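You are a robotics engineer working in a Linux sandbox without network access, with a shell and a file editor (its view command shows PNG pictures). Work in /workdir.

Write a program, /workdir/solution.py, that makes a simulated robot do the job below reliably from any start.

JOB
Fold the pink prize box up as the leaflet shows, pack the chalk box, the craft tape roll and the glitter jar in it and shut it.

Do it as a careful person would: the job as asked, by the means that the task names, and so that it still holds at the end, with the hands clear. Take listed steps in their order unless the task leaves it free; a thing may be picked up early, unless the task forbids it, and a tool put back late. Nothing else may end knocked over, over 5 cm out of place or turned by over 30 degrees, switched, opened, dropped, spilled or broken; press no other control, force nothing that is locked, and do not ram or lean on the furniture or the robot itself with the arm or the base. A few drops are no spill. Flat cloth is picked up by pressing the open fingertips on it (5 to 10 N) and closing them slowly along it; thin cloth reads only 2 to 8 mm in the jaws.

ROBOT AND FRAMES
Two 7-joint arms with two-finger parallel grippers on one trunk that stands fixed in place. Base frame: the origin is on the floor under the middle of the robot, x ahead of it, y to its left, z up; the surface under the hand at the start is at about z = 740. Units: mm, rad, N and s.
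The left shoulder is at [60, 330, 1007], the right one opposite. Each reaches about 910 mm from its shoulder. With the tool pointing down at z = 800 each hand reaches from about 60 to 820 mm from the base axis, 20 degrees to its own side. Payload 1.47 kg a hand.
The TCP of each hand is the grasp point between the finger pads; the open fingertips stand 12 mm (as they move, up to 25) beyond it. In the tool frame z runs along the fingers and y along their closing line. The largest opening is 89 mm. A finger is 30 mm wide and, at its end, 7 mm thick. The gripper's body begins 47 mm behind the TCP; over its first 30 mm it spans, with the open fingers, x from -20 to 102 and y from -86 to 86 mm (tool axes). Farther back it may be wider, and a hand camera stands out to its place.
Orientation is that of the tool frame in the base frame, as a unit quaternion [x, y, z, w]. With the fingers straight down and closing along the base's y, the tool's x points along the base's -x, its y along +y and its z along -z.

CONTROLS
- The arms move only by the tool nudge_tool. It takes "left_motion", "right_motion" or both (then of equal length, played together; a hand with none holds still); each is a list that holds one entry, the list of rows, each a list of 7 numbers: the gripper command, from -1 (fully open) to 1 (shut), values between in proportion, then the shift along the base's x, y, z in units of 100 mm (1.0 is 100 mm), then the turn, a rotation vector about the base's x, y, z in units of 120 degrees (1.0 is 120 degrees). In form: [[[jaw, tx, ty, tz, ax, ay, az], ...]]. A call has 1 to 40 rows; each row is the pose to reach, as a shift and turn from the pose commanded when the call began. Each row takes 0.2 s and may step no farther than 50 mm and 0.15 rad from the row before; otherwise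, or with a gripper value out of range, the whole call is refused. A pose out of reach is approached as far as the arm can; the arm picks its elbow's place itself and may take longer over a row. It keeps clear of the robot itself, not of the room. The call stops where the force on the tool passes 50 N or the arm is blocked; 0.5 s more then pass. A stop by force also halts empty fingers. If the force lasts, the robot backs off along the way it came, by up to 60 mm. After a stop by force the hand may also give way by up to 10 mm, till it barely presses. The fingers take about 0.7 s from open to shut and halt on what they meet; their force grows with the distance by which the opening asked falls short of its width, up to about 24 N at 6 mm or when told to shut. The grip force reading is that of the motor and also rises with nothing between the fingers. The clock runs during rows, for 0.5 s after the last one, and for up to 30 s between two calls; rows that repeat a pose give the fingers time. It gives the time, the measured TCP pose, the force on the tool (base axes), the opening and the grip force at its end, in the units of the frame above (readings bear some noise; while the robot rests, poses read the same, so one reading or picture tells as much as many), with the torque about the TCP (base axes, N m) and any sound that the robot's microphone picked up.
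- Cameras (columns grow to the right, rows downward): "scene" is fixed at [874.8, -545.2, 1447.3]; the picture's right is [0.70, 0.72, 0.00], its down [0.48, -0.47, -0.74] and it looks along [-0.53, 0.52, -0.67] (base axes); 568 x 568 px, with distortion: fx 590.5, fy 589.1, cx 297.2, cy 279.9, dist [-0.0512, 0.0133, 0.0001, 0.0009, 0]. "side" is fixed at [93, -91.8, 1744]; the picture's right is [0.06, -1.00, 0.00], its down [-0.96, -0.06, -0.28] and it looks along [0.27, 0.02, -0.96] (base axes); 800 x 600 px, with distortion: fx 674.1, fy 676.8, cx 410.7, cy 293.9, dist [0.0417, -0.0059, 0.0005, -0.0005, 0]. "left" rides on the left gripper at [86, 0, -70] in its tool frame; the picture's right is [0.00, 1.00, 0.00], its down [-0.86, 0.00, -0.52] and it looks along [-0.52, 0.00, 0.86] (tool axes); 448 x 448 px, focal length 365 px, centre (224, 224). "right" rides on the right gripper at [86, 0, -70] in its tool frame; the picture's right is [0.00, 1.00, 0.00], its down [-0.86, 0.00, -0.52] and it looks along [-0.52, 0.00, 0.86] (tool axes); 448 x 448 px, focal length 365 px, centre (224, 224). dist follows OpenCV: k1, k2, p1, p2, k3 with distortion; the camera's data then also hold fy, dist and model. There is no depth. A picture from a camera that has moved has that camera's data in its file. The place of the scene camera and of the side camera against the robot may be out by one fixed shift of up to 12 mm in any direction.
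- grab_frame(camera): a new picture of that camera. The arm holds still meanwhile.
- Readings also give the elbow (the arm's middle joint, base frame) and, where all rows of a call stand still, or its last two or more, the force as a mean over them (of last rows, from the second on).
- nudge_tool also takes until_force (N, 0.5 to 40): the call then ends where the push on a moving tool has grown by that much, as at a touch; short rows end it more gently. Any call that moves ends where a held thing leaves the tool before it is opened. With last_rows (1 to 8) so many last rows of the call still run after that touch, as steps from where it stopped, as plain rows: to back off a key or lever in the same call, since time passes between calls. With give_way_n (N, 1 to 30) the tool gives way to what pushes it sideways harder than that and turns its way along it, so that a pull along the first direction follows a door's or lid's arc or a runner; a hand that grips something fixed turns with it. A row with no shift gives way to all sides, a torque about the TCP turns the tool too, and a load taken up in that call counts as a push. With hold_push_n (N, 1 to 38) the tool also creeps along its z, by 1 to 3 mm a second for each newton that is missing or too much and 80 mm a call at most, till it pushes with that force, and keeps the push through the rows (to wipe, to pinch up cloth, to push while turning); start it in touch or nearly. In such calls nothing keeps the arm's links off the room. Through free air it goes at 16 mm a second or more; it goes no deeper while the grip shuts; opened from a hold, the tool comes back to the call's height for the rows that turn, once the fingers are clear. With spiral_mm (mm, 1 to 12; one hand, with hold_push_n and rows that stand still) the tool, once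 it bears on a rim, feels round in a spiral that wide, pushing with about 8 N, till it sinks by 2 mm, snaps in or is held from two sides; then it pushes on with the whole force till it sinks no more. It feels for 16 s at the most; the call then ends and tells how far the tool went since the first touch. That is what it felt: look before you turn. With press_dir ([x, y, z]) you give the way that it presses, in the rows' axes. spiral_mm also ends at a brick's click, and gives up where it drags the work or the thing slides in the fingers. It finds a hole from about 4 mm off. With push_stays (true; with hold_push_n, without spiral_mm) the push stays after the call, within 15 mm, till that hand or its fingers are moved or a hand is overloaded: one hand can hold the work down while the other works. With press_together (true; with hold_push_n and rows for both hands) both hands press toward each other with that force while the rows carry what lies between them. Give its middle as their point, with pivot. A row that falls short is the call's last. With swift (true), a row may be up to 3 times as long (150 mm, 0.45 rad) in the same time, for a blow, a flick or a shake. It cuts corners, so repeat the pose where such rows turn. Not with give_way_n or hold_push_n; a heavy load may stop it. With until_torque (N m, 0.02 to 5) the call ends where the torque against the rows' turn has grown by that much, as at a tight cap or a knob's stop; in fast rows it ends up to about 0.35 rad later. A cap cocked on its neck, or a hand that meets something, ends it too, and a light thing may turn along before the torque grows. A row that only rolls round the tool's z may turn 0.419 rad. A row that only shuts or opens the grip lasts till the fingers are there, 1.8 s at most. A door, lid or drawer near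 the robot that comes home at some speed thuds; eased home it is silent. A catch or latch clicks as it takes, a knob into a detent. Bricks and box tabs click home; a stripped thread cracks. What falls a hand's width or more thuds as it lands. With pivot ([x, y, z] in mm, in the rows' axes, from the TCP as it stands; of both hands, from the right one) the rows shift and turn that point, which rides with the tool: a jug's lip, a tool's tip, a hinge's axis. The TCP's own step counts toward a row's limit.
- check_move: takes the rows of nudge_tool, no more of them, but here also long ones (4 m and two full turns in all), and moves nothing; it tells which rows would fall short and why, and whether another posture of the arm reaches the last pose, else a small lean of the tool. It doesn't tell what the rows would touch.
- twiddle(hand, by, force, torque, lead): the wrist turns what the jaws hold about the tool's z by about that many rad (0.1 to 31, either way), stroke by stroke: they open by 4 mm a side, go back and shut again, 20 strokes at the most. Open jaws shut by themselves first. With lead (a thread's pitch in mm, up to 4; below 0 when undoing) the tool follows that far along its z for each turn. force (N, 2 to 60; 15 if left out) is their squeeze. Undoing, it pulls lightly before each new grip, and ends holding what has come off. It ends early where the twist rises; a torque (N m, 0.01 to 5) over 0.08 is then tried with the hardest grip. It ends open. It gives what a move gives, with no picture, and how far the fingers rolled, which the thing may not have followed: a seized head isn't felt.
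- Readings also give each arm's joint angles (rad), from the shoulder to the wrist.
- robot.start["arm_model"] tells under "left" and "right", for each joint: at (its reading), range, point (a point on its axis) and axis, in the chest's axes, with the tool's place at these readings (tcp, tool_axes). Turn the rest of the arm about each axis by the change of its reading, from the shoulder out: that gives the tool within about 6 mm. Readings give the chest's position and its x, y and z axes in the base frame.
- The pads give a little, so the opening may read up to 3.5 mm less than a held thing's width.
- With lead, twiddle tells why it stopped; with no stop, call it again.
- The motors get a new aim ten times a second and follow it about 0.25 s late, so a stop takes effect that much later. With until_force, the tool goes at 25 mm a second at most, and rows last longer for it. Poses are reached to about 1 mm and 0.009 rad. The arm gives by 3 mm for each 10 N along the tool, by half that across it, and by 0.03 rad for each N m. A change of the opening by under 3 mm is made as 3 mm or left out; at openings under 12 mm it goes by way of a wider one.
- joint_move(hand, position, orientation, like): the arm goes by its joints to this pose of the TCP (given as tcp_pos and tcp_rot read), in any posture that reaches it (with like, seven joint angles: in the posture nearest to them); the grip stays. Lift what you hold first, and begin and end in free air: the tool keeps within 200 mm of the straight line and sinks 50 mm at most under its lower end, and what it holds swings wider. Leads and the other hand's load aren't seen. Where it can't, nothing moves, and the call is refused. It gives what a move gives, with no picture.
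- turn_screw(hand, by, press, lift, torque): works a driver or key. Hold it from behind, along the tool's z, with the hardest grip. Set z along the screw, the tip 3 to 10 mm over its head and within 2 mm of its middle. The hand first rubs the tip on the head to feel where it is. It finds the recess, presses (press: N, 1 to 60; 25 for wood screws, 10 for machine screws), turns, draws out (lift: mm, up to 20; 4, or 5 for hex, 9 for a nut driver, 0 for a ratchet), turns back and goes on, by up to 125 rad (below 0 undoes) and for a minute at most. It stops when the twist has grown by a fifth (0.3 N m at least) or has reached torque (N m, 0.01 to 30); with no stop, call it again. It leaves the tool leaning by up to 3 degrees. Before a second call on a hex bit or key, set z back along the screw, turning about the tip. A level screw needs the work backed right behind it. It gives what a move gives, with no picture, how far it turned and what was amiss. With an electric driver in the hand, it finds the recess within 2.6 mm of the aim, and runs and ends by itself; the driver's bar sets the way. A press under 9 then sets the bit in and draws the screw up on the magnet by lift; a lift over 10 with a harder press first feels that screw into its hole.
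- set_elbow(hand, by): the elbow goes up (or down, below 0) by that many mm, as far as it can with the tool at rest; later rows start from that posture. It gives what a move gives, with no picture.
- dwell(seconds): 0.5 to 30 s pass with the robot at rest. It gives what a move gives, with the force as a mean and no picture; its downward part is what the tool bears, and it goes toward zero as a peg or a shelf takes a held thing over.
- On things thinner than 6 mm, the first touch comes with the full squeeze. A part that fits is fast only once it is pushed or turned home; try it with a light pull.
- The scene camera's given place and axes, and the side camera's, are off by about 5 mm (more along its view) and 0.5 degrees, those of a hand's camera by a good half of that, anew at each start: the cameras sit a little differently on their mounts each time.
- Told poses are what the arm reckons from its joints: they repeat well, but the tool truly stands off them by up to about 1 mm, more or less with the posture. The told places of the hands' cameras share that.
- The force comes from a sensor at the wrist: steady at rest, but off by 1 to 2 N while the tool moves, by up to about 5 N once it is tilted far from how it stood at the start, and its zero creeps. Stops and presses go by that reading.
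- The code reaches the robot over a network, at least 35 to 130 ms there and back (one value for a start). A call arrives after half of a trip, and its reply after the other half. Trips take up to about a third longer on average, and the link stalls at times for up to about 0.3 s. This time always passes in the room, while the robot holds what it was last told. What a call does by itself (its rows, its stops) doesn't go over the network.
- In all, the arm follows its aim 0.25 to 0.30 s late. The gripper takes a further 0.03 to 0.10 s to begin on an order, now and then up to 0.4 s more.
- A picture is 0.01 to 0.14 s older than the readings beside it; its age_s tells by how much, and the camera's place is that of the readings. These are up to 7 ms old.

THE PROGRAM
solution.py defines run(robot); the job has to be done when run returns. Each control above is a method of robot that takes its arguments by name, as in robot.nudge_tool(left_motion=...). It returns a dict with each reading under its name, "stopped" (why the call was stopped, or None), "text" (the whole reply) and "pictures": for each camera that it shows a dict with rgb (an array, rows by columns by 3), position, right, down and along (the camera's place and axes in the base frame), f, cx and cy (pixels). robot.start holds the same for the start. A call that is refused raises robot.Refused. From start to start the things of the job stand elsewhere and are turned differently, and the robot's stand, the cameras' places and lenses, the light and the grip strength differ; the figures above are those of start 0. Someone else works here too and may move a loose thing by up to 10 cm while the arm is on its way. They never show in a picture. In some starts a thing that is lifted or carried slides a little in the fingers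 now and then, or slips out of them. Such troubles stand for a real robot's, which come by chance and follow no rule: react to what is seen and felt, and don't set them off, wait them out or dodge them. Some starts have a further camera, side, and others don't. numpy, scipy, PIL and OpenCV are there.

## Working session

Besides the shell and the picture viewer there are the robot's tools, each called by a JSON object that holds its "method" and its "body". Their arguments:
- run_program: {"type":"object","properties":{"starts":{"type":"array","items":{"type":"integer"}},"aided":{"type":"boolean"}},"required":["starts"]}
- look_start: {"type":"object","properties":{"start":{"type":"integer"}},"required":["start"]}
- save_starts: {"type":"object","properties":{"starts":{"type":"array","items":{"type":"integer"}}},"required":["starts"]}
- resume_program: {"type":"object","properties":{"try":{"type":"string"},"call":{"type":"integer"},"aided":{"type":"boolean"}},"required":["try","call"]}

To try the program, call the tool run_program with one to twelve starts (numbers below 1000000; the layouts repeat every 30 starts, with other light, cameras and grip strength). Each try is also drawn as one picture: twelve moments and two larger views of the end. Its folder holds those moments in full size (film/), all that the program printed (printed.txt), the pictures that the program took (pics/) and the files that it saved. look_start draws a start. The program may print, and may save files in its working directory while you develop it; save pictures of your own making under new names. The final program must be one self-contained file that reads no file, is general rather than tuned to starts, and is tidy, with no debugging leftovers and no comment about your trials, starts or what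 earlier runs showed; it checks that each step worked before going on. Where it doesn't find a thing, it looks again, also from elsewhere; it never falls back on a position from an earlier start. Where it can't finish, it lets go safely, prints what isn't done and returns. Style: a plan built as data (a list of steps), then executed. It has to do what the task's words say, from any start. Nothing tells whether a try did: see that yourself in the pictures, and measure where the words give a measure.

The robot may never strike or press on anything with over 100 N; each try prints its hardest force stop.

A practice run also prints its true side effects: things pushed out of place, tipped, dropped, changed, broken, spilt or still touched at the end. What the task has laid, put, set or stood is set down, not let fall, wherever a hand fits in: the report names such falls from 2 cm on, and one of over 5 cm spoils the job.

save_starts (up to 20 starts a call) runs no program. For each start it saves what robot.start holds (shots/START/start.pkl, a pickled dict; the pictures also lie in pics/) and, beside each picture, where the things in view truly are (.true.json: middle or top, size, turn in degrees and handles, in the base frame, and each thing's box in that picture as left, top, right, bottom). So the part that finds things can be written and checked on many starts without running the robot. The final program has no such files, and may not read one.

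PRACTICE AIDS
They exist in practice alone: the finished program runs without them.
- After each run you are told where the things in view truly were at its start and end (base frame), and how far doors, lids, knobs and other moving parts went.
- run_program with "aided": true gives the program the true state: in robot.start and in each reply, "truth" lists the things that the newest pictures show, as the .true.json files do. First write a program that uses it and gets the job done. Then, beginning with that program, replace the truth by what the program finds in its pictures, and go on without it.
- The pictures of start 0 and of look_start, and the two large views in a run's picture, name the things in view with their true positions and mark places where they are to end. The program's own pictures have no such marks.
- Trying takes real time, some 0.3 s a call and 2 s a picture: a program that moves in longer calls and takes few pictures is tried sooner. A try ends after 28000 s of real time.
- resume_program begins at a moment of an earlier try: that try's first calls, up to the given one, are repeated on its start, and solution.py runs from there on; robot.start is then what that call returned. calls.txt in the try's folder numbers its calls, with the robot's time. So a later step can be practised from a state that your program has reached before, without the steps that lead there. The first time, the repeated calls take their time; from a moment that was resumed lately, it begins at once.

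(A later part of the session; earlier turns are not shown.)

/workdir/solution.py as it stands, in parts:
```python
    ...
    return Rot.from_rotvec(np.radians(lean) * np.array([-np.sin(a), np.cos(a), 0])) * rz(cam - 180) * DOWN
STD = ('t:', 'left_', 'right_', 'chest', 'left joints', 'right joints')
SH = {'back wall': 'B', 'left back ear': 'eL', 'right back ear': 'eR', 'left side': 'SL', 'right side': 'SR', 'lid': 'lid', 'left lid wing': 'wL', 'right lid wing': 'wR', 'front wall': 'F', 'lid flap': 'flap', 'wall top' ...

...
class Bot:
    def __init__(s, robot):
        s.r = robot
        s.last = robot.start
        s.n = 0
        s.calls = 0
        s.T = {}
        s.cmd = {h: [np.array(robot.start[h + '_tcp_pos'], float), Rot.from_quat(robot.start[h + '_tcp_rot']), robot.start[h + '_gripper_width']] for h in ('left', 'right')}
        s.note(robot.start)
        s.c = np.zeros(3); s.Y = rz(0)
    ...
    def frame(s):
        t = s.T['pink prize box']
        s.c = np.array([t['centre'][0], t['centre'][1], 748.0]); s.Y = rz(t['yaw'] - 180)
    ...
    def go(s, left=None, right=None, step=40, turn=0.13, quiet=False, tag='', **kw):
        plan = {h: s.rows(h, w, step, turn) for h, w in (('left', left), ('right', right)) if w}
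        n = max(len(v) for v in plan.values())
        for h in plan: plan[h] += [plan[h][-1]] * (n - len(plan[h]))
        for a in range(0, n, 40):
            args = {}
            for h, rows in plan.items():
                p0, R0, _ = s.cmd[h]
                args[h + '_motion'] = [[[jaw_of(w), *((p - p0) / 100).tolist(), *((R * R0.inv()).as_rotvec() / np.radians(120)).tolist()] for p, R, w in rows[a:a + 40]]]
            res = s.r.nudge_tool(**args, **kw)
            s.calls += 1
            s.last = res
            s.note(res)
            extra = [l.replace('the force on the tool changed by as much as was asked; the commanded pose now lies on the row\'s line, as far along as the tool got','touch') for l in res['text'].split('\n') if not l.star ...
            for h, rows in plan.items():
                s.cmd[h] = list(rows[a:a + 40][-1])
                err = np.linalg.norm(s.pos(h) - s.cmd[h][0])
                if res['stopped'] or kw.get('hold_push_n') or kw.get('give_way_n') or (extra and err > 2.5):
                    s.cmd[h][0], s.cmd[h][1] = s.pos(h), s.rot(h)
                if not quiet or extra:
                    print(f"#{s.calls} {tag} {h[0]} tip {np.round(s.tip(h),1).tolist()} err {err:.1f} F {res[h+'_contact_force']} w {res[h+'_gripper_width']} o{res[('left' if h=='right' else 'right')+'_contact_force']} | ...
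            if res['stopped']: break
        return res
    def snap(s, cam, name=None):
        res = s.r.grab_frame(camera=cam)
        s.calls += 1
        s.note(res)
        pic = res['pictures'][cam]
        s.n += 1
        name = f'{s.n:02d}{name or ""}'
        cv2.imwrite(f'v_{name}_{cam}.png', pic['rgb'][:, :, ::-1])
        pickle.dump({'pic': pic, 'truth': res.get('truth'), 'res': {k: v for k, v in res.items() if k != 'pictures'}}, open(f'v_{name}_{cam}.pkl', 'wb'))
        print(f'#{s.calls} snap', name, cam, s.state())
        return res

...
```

```bash
cd /workdir
cat > dev/lib0.py <<'E'
import numpy as np, cv2, pickle
from scipy.spatial.transform import Rotation as Rot

DOWN = Rot.from_quat([0, 1, 0, 0])
def rz(d): return Rot.from_euler('z', d, degrees=True)
def ry(d): return Rot.from_euler('y', d, degrees=True)
def rx(d): return Rot.from_euler('x', d, degrees=True)
def sind(a): return np.sin(np.radians(a))
def cosd(a): return np.cos(np.radians(a))
def jaw_of(w): return float(np.clip(1 - 2 * w / 89.0, -1, 1))
def tipz(w): return 25 + np.sqrt(55 ** 2 - (w / 2 - 8.8) ** 2) - 54.3
def ori(cam, lean_az=0, lean=0):
    return Rot.from_rotvec(np.radians(lean) * np.array([-sind(lean_az), cosd(lean_az), 0])) * rz(cam - 180) * DOWN
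STD = ('t:', 'left_', 'right_', 'chest', 'left joints', 'right joints')
SH = {'back wall': 'B', 'left back ear': 'bL', 'right back ear': 'bR', 'left side': 'SL', 'right side': 'SR', 'lid': 'lid', 'left lid wing': 'wL', 'right lid wing': 'wR', 'front wall': 'F', 'lid flap': 'flap', 'wall top': 'T', 'inner wall': 'I', 'left front ear': 'fL', 'right front ear': 'fR'}
STILL = (None, None, None)
OTHER = {'left': 'right', 'right': 'left'}
_log = open('log.txt', 'w')
def print(*a):
    _log.write(' '.join(str(x) for x in a) + '\n'); _log.flush()
def fmt(v, k=0): return '(' + ','.join(f'{x:.{k}f}' for x in v) + ')'

class Bot:
    def __init__(s, robot):
        s.r = robot
        s.last = robot.start
        s.n = 0
        s.calls = 0
        s.T = {}
        s.shown = {}
        s.loose = {'left': False, 'right': False}
        s.off = {'left': (0, 0, 25), 'right': (0, 0, 25)}
        s.cmd = {h: [np.array(robot.start[h + '_tcp_pos'], float), Rot.from_quat(robot.start[h + '_tcp_rot']), robot.start[h + '_gripper_width']] for h in ('left', 'right')}
        s.note(robot.start)
        s.c = np.zeros(3); s.Y = rz(0)
    def note(s, res):
        tr = res.get('truth') or []
        s.now = tr
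        for t in tr: s.T[t['name']] = t
    def frame(s):
        t = s.T['pink prize box']
        s.c = np.array([t['centre'][0], t['centre'][1], 748.0])
        a = [x for x in s.now if x['name'] in ('pink prize box front wall', 'pink prize box back wall')]
        s.Y = rz((t['yaw'] + 360) % 360 - 180)
    def state(s, full=False):
        o = {}
        for t in s.now:
            n = t['name'].replace('pink prize box ', '')
            if 'now' in t: o[SH.get(n, n)] = f"{t['now'] + 0.01:.0f}".replace('-0', '0')
            elif t['name'] == 'pink prize box': o['~box'] = "%d,%d,%d,y%d,t%d" % (*t['centre'], t['yaw'], t['tilt'])
        out = ' '.join(f'{k}={v}' for k, v in sorted(o.items()) if (v != '0' if full else v != s.shown.get(k, '0')))
        s.shown.update(o)
        return out
    def W(s, p): return s.c + s.Y.apply(p)
    def B(s, p): return s.Y.inv().apply(np.array(p) - s.c)
    def at(s, p, R, w=0, y=0, x=0):
        Q = s.Y * R
        s._off = off = np.array([x, y * w / 2, tipz(w)])
        return (s.W(p) - Q.apply(off), Q, w)
    def pos(s, h): return np.array(s.last[h + '_tcp_pos'], float)
    def rot(s, h): return Rot.from_quat(s.last[h + '_tcp_rot'])
    def force(s, h): return s.Y.inv().apply(s.last[h + '_contact_force'])
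    def tip(s, h, y=0):
        w = s.cmd[h][2]
        return s.B(s.pos(h) + s.rot(h).apply([0, y * w / 2, tipz(w)]))
    def rows(s, h, way, step=40, turn=0.13):
        p, R, w = s.cmd[h]
        out = []
        for q, Q, v in way:
            q = p if q is None else np.array(q, float)
            Q = R if Q is None else Q
            v = w if v is None else v
            d = (Q * R.inv()).as_rotvec()
            n = max(1, int(np.ceil(max(np.linalg.norm(q - p) / step, np.linalg.norm(d) / turn))))
            for i in range(1, n + 1):
                t = i / n
                out.append((p + (q - p) * t, Rot.from_rotvec(d * t) * R, w + (v - w) * t))
            p, R, w = q, Q, v
        return out
    def sync(s, h):
        s.cmd[h][0], s.cmd[h][1] = s.pos(h), s.rot(h)
        s.loose[h] = False
    def go(s, left=None, right=None, step=40, turn=0.13, quiet=False, tag='', y=0, **kw):
        plan = {h: s.rows(h, w, step, turn) for h, w in (('left', left), ('right', right)) if w}
        n = max(len(v) for v in plan.values())
        for h in plan: plan[h] += [plan[h][-1]] * (n - len(plan[h]))
        for a in range(0, n, 40):
            args = {}
            for h, rows in plan.items():
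                p0, R0, _ = s.cmd[h]
                args[h + '_motion'] = [[[jaw_of(w), *((p - p0) / 100).tolist(), *((R * R0.inv()).as_rotvec() / np.radians(120)).tolist()] for p, R, w in rows[a:a + 40]]]
            res = s.r.nudge_tool(**args, **kw)
            s.calls += 1
            s.last = res
            s.note(res)
            extra = [l for l in res['text'].split('\n') if not l.startswith(STD) and 'as much as was asked' not in l]
            for h, rows in plan.items():
                s.cmd[h] = list(rows[a:a + 40][-1])
                err = np.linalg.norm(s.pos(h) - s.cmd[h][0])
                free = np.linalg.norm(s.force(h)) < 2.5
                if res['stopped'] or kw.get('hold_push_n') or kw.get('give_way_n'):
                    s.sync(h); s.loose[h] = True
                elif free and (err > 2.0 or s.loose[h] and err > 1.2): s.sync(h)
                elif free: s.loose[h] = False
                if not quiet or extra:
                    print(f"#{s.calls} {tag} {h[0]} {fmt(s.tip(h, y), 1)} e{err:.1f} F{fmt(s.force(h), 1)} w{res[h+'_gripper_width']:.0f} | {s.state()}", *extra)
            if res['stopped']: break
        return res
    def one(s, h, way, **kw): return s.go(**{h: way}, **kw)
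    def snap(s, cam, name=None):
        res = s.r.grab_frame(camera=cam)
        s.calls += 1
        s.note(res)
        pic = res['pictures'][cam]
        s.n += 1
        name = f'{s.n:02d}{name or ""}'
        cv2.imwrite(f'v_{name}_{cam}.png', pic['rgb'][:, :, ::-1])
        pickle.dump({'pic': pic, 'truth': res.get('truth'), 'res': {k: v for k, v in s.last.items() if k != 'pictures'}}, open(f'v_{name}_{cam}.pkl', 'wb'))
        print(f'#{s.calls} snap', name, cam, s.state(True))
        return res

def hold(b, h, u, v, R, w=0, f=28, hgt=12):
    b.one(h, [b.at((u, v, hgt + 4), R, w)], quiet=True)
    b.one(h, [b.at((u, v, -10), R, w)], step=3, until_force=5, quiet=True)
    b.one(h, [STILL] * 5, hold_push_n=f, press_dir=[0, 0, -1], push_stays=True, tag='hold')

def side_of(R, az):
    return 1 if R.apply([0, 1, 0]) @ [cosd(az), sind(az), 0] > 0 else -1

def pry(b, h, edge, out, cam, r, top, F=13, w=70, lean=4):
    R = ori(cam, out, lean); y = side_of(R, out)
    e = np.array([*edge, 0.0]); n = -np.array([cosd(out), sind(out), 0])
    def P(s, z): return b.at(e + s * n + [0, 0, z], R, w, y)
    b.one(h, [P(-8, 70), P(-8, 6)], quiet=True)
    b.one(h, [P(-8, -6)], step=2, until_force=3, quiet=True)
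    z = b.tip(h, y)[2] + 0.2
    N = b.Y.apply(n)
    b.one(h, [P(-1, z)], quiet=True)
    b.one(h, [STILL] * 4, hold_push_n=F, press_dir=N.tolist(), tag='edge', y=y)
    p0 = b.cmd[h][0]
    way = [(p0 + r * ((1 - cosd(a)) * N + [0, 0, sind(a)]), None, None) for a in np.linspace(0, top, 5)[1:]]
    b.one(h, way, step=2, hold_push_n=F, press_dir=N.tolist(), tag='pry', y=y)
    t = b.tip(h, y)
    b.one(h, [P(-12, t[2] + 2)], step=6, tag='off', y=y)
E
cat > dev/e4.py <<'E'

def raise_side(b, sg, top):
    out = 0 if sg > 0 else 180
    pry(b, 'right', (sg * 134.5, 0), out, -90, 47, 38)
    def P(u, z, lean, w):
        R = ori(-90, out, lean)
        return b.at((sg * u, -15, z), R, w, side_of(R, out))
    y = side_of(ori(-90), out)
    b.one('right', [P(142, 3, 12, 70)], quiet=True)
    for a in (35, 55, 75, 90):
        lean = 12 * (90 - a) / 55
        u, z = 86.5 + 48 * cosd(a) + 1.5 * sind(a), 1.5 + 48 * sind(a) - 1.5 * cosd(a)
        b.one('right', [P(u - 13 * sind(lean), z - 13, lean, 70 - a / 3)], step=5, tag=a, y=y)
    for a in top:
        b.one('right', [P(86.5 + 1.5 + 35 / np.tan(np.radians(a)), 36.5, 0, 40)], step=4, tag=a, y=y)
        b.one('right', [P(102, 36.5, 0, 40)], step=6, tag='back', y=y)
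    b.r.dwell(seconds=4); b.calls += 1
    b.one('right', [P(102, 80, 0, 40)], tag='later', y=y)

def fold_ear(b, h, su, sv, cam):
    R = ori(cam)
    def P(u, v, z=30): return b.at((su * u, sv * v, z), R, 0)
    b.one(h, [P(114, 104, 75), P(114, 104)], quiet=True)
    b.one(h, [P(75, 104), P(58, 100)], step=6, tag='ear')
    b.one(h, [P(50, 88), P(48, 76)], step=5, tag='ear')
    b.one(h, [P(48, 68)], step=5, tag='ear')
    b.one(h, [P(48, 100), P(48, 100, 75)], step=15, tag='off')

def run(robot):
    b = Bot(robot); b.frame()
    b.go(left=[((420, 250, 1050), ori(-90), 40), (None, ori(0), 40), (None, ori(80), 40)], right=[((330, -330, 1050), ori(90), 70), (None, ori(0), 70), (None, ori(-90), 70)], quiet=True)
    L = ori(90, 90, 25)
    b.go(left=[b.at((0, 45, 150), L, 40)], quiet=True)
    hold(b, 'left', 0, 45, L, 40)
    b.snap('scene')
    raise_side(b, -1, (100, 106, 112))
    raise_side(b, 1, (100, 106, 112))
    b.snap('scene')
    fold_ear(b, 'right', 1, -1, -90)
    fold_ear(b, 'right', -1, -1, -90)
    b.snap('scene')
    b.go(left=[b.at((0, 45, 100), L, 40)], right=[b.at((0, -200, 150), ori(-90), 40)])
    b.snap('left')
E
cat dev/lib0.py dev/e4.py > solution.py
```

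```text
(no output)
```

{"method": "run_program", "body": {"starts": [0], "aided": true}}

```text
start 0: the program ran to its end; ended at 103 s after 58 calls; force stops 0; side effects: none; picture: runs/014_start0/film.png
truly, at the start (base frame, mm): pink prize box middle [402.0, -148.0, 749.0], turned 179.0 degrees; chalk box middle [289.0, 131.0, 758.0], turned 120.0 degrees; pink prize box inside top [402.0, -150.0, 751.0], turned 179.0 degrees; craft tape roll middle [384.0, 150.0, 758.0], turned -35.0 degrees; glitter jar middle [291.0, 49.0, 760.0], turned 150.0 degrees; pink prize box back wall middle [400.0, -244.0, 749.0], turned to -0.0 degrees (shut 90.0, open 0.0); pink prize box left back ear middle [510.0, -245.0, 749.0], turned to 0.0 degrees (shut 90.0, open 0.0); project board middle [401.0, -160.0, 744.0], turned -91.0 degrees; pink prize box left side middle [512.0, -150.0, 749.0], turned to 0.0 degrees (shut 90.0, open 0.0); pink prize box lid middle [398.0, -334.0, 749.0], turned to 0.0 degrees (shut 90.0, open 0.0); pink prize box left lid wing middle [499.0, -339.0, 749.0], turned to 0.0 degrees (shut 90.0, open 0.0); pink prize box right back ear middle [290.0, -241.0, 749.0], turned to 0.0 degrees (shut 90.0, open 0.0); pink prize box right side middle [291.0, -146.0, 749.0], turned to 0.0 degrees (shut 90.0, open 0.0); pink prize box right lid wing middle [298.0, -336.0, 749.0], turned to 0.0 degrees (shut 90.0, open 0.0); pink prize box front wall middle [403.0, -52.0, 749.0], turned to -0.0 degrees (shut 90.0, open 0.0); pink prize box lid flap middle [397.0, -420.0, 749.0], turned to 0.0 degrees (shut 90.0, open 0.0)
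truly, at the end (base frame, mm): pink prize box middle [404.0, -146.0, 749.0], turned 176.0 degrees; chalk box middle [290.0, 131.0, 758.0], turned 119.0 degrees; pink prize box inside top [403.0, -148.0, 751.0], turned 176.0 degrees; craft tape roll middle [385.0, 149.0, 758.0], turned -35.0 degrees; glitter jar middle [292.0, 49.0, 760.0], turned 150.0 degrees; pink prize box front wall middle [410.0, -51.0, 750.0], turned to 0.0 degrees (shut 90.0, open 0.0); pink prize box wall top middle [412.0, -23.0, 750.0], turned to -0.0 degrees (shut 90.0, open 0.0); project board middle [402.0, -160.0, 744.0], turned -91.0 degrees; pink prize box right front ear middle [318.0, -42.0, 773.0], turned to -0.4 degrees (shut 90.0, open 0.0); pink prize box right side middle [311.0, -140.0, 773.0], turned to 75.7 degrees (shut 90.0, open 0.0); pink prize box left front ear middle [506.0, -56.0, 772.0], turned to -0.0 degrees (shut 90.0, open 0.0); pink prize box inner wall middle [414.0, 4.0, 750.0], turned to -0.0 degrees (shut 90.0, open 0.0); pink prize box left side middle [499.0, -153.0, 772.0], turned to 66.6 degrees (shut 90.0, open 0.0); pink prize box lid middle [390.0, -332.0, 749.0], turned to -0.0 degrees (shut 90.0, open 0.0); pink prize box back wall middle [397.0, -242.0, 749.0], turned to 0.0 degrees (shut 90.0, open 0.0); pink prize box right back ear middle [304.0, -235.0, 773.0], turned to -0.4 degrees (shut 90.0, open 0.0)
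truly, parts that move: pink prize box back wall turns from 90 (shut) to 0 (open) degrees: -0 at the start, -0 to -0 on the way, 0 at the end; pink prize box left back ear turns from 90 (shut) to 0 (open) degrees: 0 at the start, -0.7 to 0.3 on the way, 0.3 at the end; pink prize box left side turns from 90 (shut) to 0 (open) degrees: 0 at the start, 0 to 132.4 on the way, 66.6 at the end; pink prize box lid turns from 90 (shut) to 0 (open) degrees: 0 at the start, 0 to 0.1 on the way, -0 at the end; pink prize box left lid wing turns from 90 (shut) to 0 (open) degrees: 0 at the start, 0 to 0 on the way, 0 at the end; pink prize box right back ear turns from 90 (shut) to 0 (open) degrees: 0 at the start, -5.9 to 0.4 on the way, -0.4 at the end; pink prize box right side turns from 90 (shut) to 0 (open) degrees: 0 at the start, 0 to 137.6 on the way, 75.7 at the end; pink prize box right lid wing turns from 90 (shut) to 0 (open) degrees: 0 at the start, 0 to 0 on the way, 0 at the end
```

```bash
cd /workdir; R=$(ls -d runs/* | tail -1); cat $R/log.txt
```

```text
#5 hold l (2.0,45.1,7.6) e1.0 F(-6.8,10.0,29.1) w42 | ~box=402,-148,749,y179,t0
#6 snap 01 scene ~box=402,-148,749,y179,t0
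#10 edge r (-131.6,-0.9,-1.0) e4.7 F(-12.4,-0.4,4.9) w73 | ~box=403,-149,749,y179,t0
#11 pry r (-120.3,-2.4,26.8) e2.2 F(-11.5,-3.1,3.3) w72 | SR=35 ~box=405,-149,749,y180,t0
#12 off r (-139.6,2.2,31.0) e7.3 F(-0.2,0.3,0.0) w70 | SR=12 ~box=406,-149,749,y180,t0
#14 35 r (-127.0,-15.3,14.5) e2.8 F(-5.8,0.9,0.8) w60 | SR=18
#15 55 r (-119.3,-15.4,26.7) e5.3 F(-12.2,0.9,4.1) w55 | SR=35
#16 75 r (-105.6,-15.4,39.0) e6.7 F(-16.9,-2.3,18.3) w49 | SR=57
#17 90 r (-87.7,-15.3,46.7) e9.9 F(-7.8,-5.3,25.0) w42 | SR=81
#18 100 r (-83.3,-15.1,36.1) e1.5 F(-2.8,0.3,1.1) w40 | SR=91
#19 back r (-102.4,-14.7,36.3) e0.5 F(-1.0,0.2,-0.4) w40 | SR=67
#20 106 r (-79.1,-14.9,36.7) e1.0 F(-3.2,-0.2,-0.1) w40 | SR=97
#21 back r (-102.6,-15.0,36.3) e0.6 F(-0.8,0.7,-0.2) w40 | SR=67 ~box=406,-150,749,y180,t0
#22 112 r (-76.0,-14.6,35.8) e2.2 F(-3.8,0.2,0.2) w40 | SR=101
#23 back r (-102.1,-14.7,36.9) e0.4 F(-1.2,0.4,0.8) w40 | SR=67
#25 later r (-103.2,-14.7,79.8) e1.2 F(-0.2,0.1,0.0) w40 | SR=52 ~box=407,-150,749,y180,t0
#29 edge r (136.8,-0.0,3.5) e3.2 F(12.3,0.6,-0.2) w72 | SL=5
#30 pry r (122.0,-0.7,33.6) e5.1 F(8.5,-1.1,3.6) w72 | SL=46 ~box=406,-150,749,y180,t0
#31 off r (139.0,0.5,29.4) e8.8 F(-0.4,0.1,0.0) w70 | SL=19
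#33 35 r (128.5,-14.9,18.3) e5.3 F(5.2,0.6,1.2) w60 | SL=34
#34 55 r (117.7,-14.9,30.4) e5.0 F(5.3,0.6,1.8) w53 | SL=54
#35 75 r (101.6,-15.1,36.5) e2.7 F(3.5,0.9,-0.1) w46 | SL=77
#36 90 r (90.1,-15.4,37.8) e2.5 F(3.1,0.4,-0.1) w40 | SL=92
#37 100 r (84.0,-15.4,37.4) e2.3 F(3.4,1.0,-1.2) w40 | SL=101
#38 back r (102.6,-15.2,36.7) e0.7 F(0.5,0.1,-0.8) w40 | SL=77
#39 106 r (79.4,-15.2,37.5) e1.7 F(2.8,-0.9,-0.7) w40 | SL=108
#40 back r (102.6,-15.4,37.1) e0.9 F(0.2,0.9,-0.6) w40 | SL=77
#41 112 r (75.4,-15.0,37.1) e1.6 F(3.2,0.2,-0.4) w40 | SL=113
#42 back r (102.5,-15.5,36.6) e0.7 F(0.2,-0.2,-0.4) w40 | SL=77
#44 later r (102.1,-15.2,81.4) e1.4 F(-0.1,0.2,0.1) w40 | SL=58 ~box=406,-151,749,y180,t0
#45 snap 02 scene SL=58 SR=52 ~box=406,-151,749,y180,t0
#47 ear r (58.1,-103.4,33.9) e5.1 F(-5.1,-5.0,9.7) w0 | SL=132
#48 ear r (48.2,-75.9,30.6) e0.7 F(-0.4,0.3,0.4) w0 | SL=67
#49 ear r (48.4,-67.7,30.8) e1.0 F(-0.2,0.4,0.4) w0 | 
#50 off r (48.1,-99.6,75.7) e0.9 F(-0.3,0.4,0.1) w0 | 
#52 ear r (-53.2,-100.5,35.9) e7.4 F(3.7,-3.4,9.6) w0 | SR=130 ~box=407,-151,749,y180,t0
#53 ear r (-45.7,-84.7,33.9) e9.3 F(2.9,-23.6,10.6) w0 | SR=135 bR=-1 fR=-1 ~box=406,-150,749,y179,t0
#54 ear r (-49.5,-76.9,31.5) e8.7 F(-1.3,-23.3,9.6) w0 | SR=138 bR=-6 fR=-6 ~box=404,-146,749,y176,t0
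#55 off r (-48.1,-99.8,75.8) e0.9 F(-0.3,0.5,-0.4) w0 | SR=76 bR=0 fR=0
#56 snap 03 scene SL=67 SR=76 ~box=404,-146,749,y176,t0
#57  l (-1.3,45.6,67.6) e32.4 F(0.2,0.1,0.3) w38 |  stopped in row 3 (left hand): the held thing left the tool; the commanded pose is now the measured one
#57  r (-17.0,-164.0,123.6) e47.9 F(-0.7,0.6,0.0) w30 |  stopped in row 3 (left hand): the held thing left the tool; the commanded pose is now the measured one
#58 snap 04 left SL=67 SR=76 ~box=404,-146,749,y176,t0
```

```bash
cd /workdir && cat dev/lib0.py && cat dev/e4.py && ls runs dev
```

```text
import numpy as np, cv2, pickle
from scipy.spatial.transform import Rotation as Rot

DOWN = Rot.from_quat([0, 1, 0, 0])
def rz(d): return Rot.from_euler('z', d, degrees=True)
def ry(d): return Rot.from_euler('y', d, degrees=True)
def rx(d): return Rot.from_euler('x', d, degrees=True)
def sind(a): return np.sin(np.radians(a))
def cosd(a): return np.cos(np.radians(a))
def jaw_of(w): return float(np.clip(1 - 2 * w / 89.0, -1, 1))
def tipz(w): return 25 + np.sqrt(55 ** 2 - (w / 2 - 8.8) ** 2) - 54.3
def ori(cam, lean_az=0, lean=0):
    return Rot.from_rotvec(np.radians(lean) * np.array([-sind(lean_az), cosd(lean_az), 0])) * rz(cam - 180) * DOWN
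STD = ('t:', 'left_', 'right_', 'chest', 'left joints', 'right joints')
SH = {'back wall': 'B', 'left back ear': 'bL', 'right back ear': 'bR', 'left side': 'SL', 'right side': 'SR', 'lid': 'lid', 'left lid wing': 'wL', 'right lid wing': 'wR', 'front wall': 'F', 'lid flap': 'flap', 'wall top': 'T', 'inner wall': 'I', 'left front ear': 'fL', 'right front ear': 'fR'}
STILL = (None, None, None)
OTHER = {'left': 'right', 'right': 'left'}
_log = open('log.txt', 'w')
def print(*a):
    _log.write(' '.join(str(x) for x in a) + '\n'); _log.flush()
def fmt(v, k=0): return '(' + ','.join(f'{x:.{k}f}' for x in v) + ')'

class Bot:
    def __init__(s, robot):
        s.r = robot
        s.last = robot.start
        s.n = 0
        s.calls = 0
        s.T = {}
        s.shown = {}
        s.loose = {'left': False, 'right': False}
        s.off = {'left': (0, 0, 25), 'right': (0, 0, 25)}
        s.cmd = {h: [np.array(robot.start[h + '_tcp_pos'], float), Rot.from_quat(robot.start[h + '_tcp_rot']), robot.start[h + '_gripper_width']] for h in ('left', 'right')}
        s.note(robot.start)
        s.c = np.zeros(3); s.Y = rz(0)
    def note(s, res):
        tr = res.get('truth') or []
        s.now = tr
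        for t in tr: s.T[t['name']] = t
    def frame(s):
        t = s.T['pink prize box']
        s.c = np.array([t['centre'][0], t['centre'][1], 748.0])
        a = [x for x in s.now if x['name'] in ('pink prize box front wall', 'pink prize box back wall')]
        s.Y = rz((t['yaw'] + 360) % 360 - 180)
    def state(s, full=False):
        o = {}
        for t in s.now:
            n = t['name'].replace('pink prize box ', '')
            if 'now' in t: o[SH.get(n, n)] = f"{t['now'] + 0.01:.0f}".replace('-0', '0')
            elif t['name'] == 'pink prize box': o['~box'] = "%d,%d,%d,y%d,t%d" % (*t['centre'], t['yaw'], t['tilt'])
        out = ' '.join(f'{k}={v}' for k, v in sorted(o.items()) if (v != '0' if full else v != s.shown.get(k, '0')))
        s.shown.update(o)
        return out
    def W(s, p): return s.c + s.Y.apply(p)
    def B(s, p): return s.Y.inv().apply(np.array(p) - s.c)
    def at(s, p, R, w=0, y=0, x=0):
        Q = s.Y * R
        s._off = off = np.array([x, y * w / 2, tipz(w)])
        return (s.W(p) - Q.apply(off), Q, w)
    def pos(s, h): return np.array(s.last[h + '_tcp_pos'], float)
    def rot(s, h): return Rot.from_quat(s.last[h + '_tcp_rot'])
    def force(s, h): return s.Y.inv().apply(s.last[h + '_contact_force'])
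    def tip(s, h, y=0):
        w = s.cmd[h][2]
        return s.B(s.pos(h) + s.rot(h).apply([0, y * w / 2, tipz(w)]))
    def rows(s, h, way, step=40, turn=0.13):
        p, R, w = s.cmd[h]
        out = []
        for q, Q, v in way:
            q = p if q is None else np.array(q, float)
            Q = R if Q is None else Q
            v = w if v is None else v
            d = (Q * R.inv()).as_rotvec()
            n = max(1, int(np.ceil(max(np.linalg.norm(q - p) / step, np.linalg.norm(d) / turn))))
            for i in range(1, n + 1):
                t = i / n
                out.append((p + (q - p) * t, Rot.from_rotvec(d * t) * R, w + (v - w) * t))
            p, R, w = q, Q, v
        return out
    def sync(s, h):
        s.cmd[h][0], s.cmd[h][1] = s.pos(h), s.rot(h)
        s.loose[h] = False
    def go(s, left=None, right=None, step=40, turn=0.13, quiet=False, tag='', y=0, **kw):
        plan = {h: s.rows(h, w, step, turn) for h, w in (('left', left), ('right', right)) if w}
        n = max(len(v) for v in plan.values())
        for h in plan: plan[h] += [plan[h][-1]] * (n - len(plan[h]))
        for a in range(0, n, 40):
            args = {}
            for h, rows in plan.items():
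                p0, R0, _ = s.cmd[h]
                args[h + '_motion'] = [[[jaw_of(w), *((p - p0) / 100).tolist(), *((R * R0.inv()).as_rotvec() / np.radians(120)).tolist()] for p, R, w in rows[a:a + 40]]]
            res = s.r.nudge_tool(**args, **kw)
            s.calls += 1
            s.last = res
            s.note(res)
            extra = [l for l in res['text'].split('\n') if not l.startswith(STD) and 'as much as was asked' not in l]
            for h, rows in plan.items():
                s.cmd[h] = list(rows[a:a + 40][-1])
                err = np.linalg.norm(s.pos(h) - s.cmd[h][0])
                free = np.linalg.norm(s.force(h)) < 2.5
                if res['stopped'] or kw.get('hold_push_n') or kw.get('give_way_n'):
                    s.sync(h); s.loose[h] = True
                elif free and (err > 2.0 or s.loose[h] and err > 1.2): s.sync(h)
                elif free: s.loose[h] = False
                if not quiet or extra:
                    print(f"#{s.calls} {tag} {h[0]} {fmt(s.tip(h, y), 1)} e{err:.1f} F{fmt(s.force(h), 1)} w{res[h+'_gripper_width']:.0f} | {s.state()}", *extra)
            if res['stopped']: break
        return res
    def one(s, h, way, **kw): return s.go(**{h: way}, **kw)
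    def snap(s, cam, name=None):
        res = s.r.grab_frame(camera=cam)
        s.calls += 1
        s.note(res)
        pic = res['pictures'][cam]
        s.n += 1
        name = f'{s.n:02d}{name or ""}'
        cv2.imwrite(f'v_{name}_{cam}.png', pic['rgb'][:, :, ::-1])
        pickle.dump({'pic': pic, 'truth': res.get('truth'), 'res': {k: v for k, v in s.last.items() if k != 'pictures'}}, open(f'v_{name}_{cam}.pkl', 'wb'))
        print(f'#{s.calls} snap', name, cam, s.state(True))
        return res

def hold(b, h, u, v, R, w=0, f=28, hgt=12):
    b.one(h, [b.at((u, v, hgt + 4), R, w)], quiet=True)
    b.one(h, [b.at((u, v, -10), R, w)], step=3, until_force=5, quiet=True)
    b.one(h, [STILL] * 5, hold_push_n=f, press_dir=[0, 0, -1], push_stays=True, tag='hold')

def side_of(R, az):
    return 1 if R.apply([0, 1, 0]) @ [cosd(az), sind(az), 0] > 0 else -1

def pry(b, h, edge, out, cam, r, top, F=13, w=70, lean=4):
    R = ori(cam, out, lean); y = side_of(R, out)
    e = np.array([*edge, 0.0]); n = -np.array([cosd(out), sind(out), 0])
    def P(s, z): return b.at(e + s * n + [0, 0, z], R, w, y)
    b.one(h, [P(-8, 70), P(-8, 6)], quiet=True)
    b.one(h, [P(-8, -6)], step=2, until_force=3, quiet=True)
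    z = b.tip(h, y)[2] + 0.2
    N = b.Y.apply(n)
    b.one(h, [P(-1, z)], quiet=True)
    b.one(h, [STILL] * 4, hold_push_n=F, press_dir=N.tolist(), tag='edge', y=y)
    p0 = b.cmd[h][0]
    way = [(p0 + r * ((1 - cosd(a)) * N + [0, 0, sind(a)]), None, None) for a in np.linspace(0, top, 5)[1:]]
    b.one(h, way, step=2, hold_push_n=F, press_dir=N.tolist(), tag='pry', y=y)
    t = b.tip(h, y)
    b.one(h, [P(-12, t[2] + 2)], step=6, tag='off', y=y)

def raise_side(b, sg, top):
    out = 0 if sg > 0 else 180
    pry(b, 'right', (sg * 134.5, 0), out, -90, 47, 38)
    def P(u, z, lean, w):
        R = ori(-90, out, lean)
        return b.at((sg * u, -15, z), R, w, side_of(R, out))
    y = side_of(ori(-90), out)
    b.one('right', [P(142, 3, 12, 70)], quiet=True)
    for a in (35, 55, 75, 90):
        lean = 12 * (90 - a) / 55
        u, z = 86.5 + 48 * cosd(a) + 1.5 * sind(a), 1.5 + 48 * sind(a) - 1.5 * cosd(a)
        b.one('right', [P(u - 13 * sind(lean), z - 13, lean, 70 - a / 3)], step=5, tag=a, y=y)
    for a in top:
        b.one('right', [P(86.5 + 1.5 + 35 / np.tan(np.radians(a)), 36.5, 0, 40)], step=4, tag=a, y=y)
        b.one('right', [P(102, 36.5, 0, 40)], step=6, tag='back', y=y)
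    b.r.dwell(seconds=4); b.calls += 1
    b.one('right', [P(102, 80, 0, 40)], tag='later', y=y)

def fold_ear(b, h, su, sv, cam):
    R = ori(cam)
    def P(u, v, z=30): return b.at((su * u, sv * v, z), R, 0)
    b.one(h, [P(114, 104, 75), P(114, 104)], quiet=True)
    b.one(h, [P(75, 104), P(58, 100)], step=6, tag='ear')
    b.one(h, [P(50, 88), P(48, 76)], step=5, tag='ear')
    b.one(h, [P(48, 68)], step=5, tag='ear')
    b.one(h, [P(48, 100), P(48, 100, 75)], step=15, tag='off')

def run(robot):
    b = Bot(robot); b.frame()
    b.go(left=[((420, 250, 1050), ori(-90), 40), (None, ori(0), 40), (None, ori(80), 40)], right=[((330, -330, 1050), ori(90), 70), (None, ori(0), 70), (None, ori(-90), 70)], quiet=True)
    L = ori(90, 90, 25)
    b.go(left=[b.at((0, 45, 150), L, 40)], quiet=True)
    hold(b, 'left', 0, 45, L, 40)
    b.snap('scene')
    raise_side(b, -1, (100, 106, 112))
    raise_side(b, 1, (100, 106, 112))
    b.snap('scene')
    fold_ear(b, 'right', 1, -1, -90)
    fold_ear(b, 'right', -1, -1, -90)
    b.snap('scene')
    b.go(left=[b.at((0, 45, 100), L, 40)], right=[b.at((0, -200, 150), ori(-90), 40)])
    b.snap('left')
dev:
e1.py
e2.py
e3.py
e4.py
lib0.py
m1.png
m2.png
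mont.py
rect.py
summ.py

runs:
003_start0
004_start0
005_start0
006_start0
007_start0
008_start0
009_start0
010_start0
011_start0
012_start0
013_start0
014_start0
```

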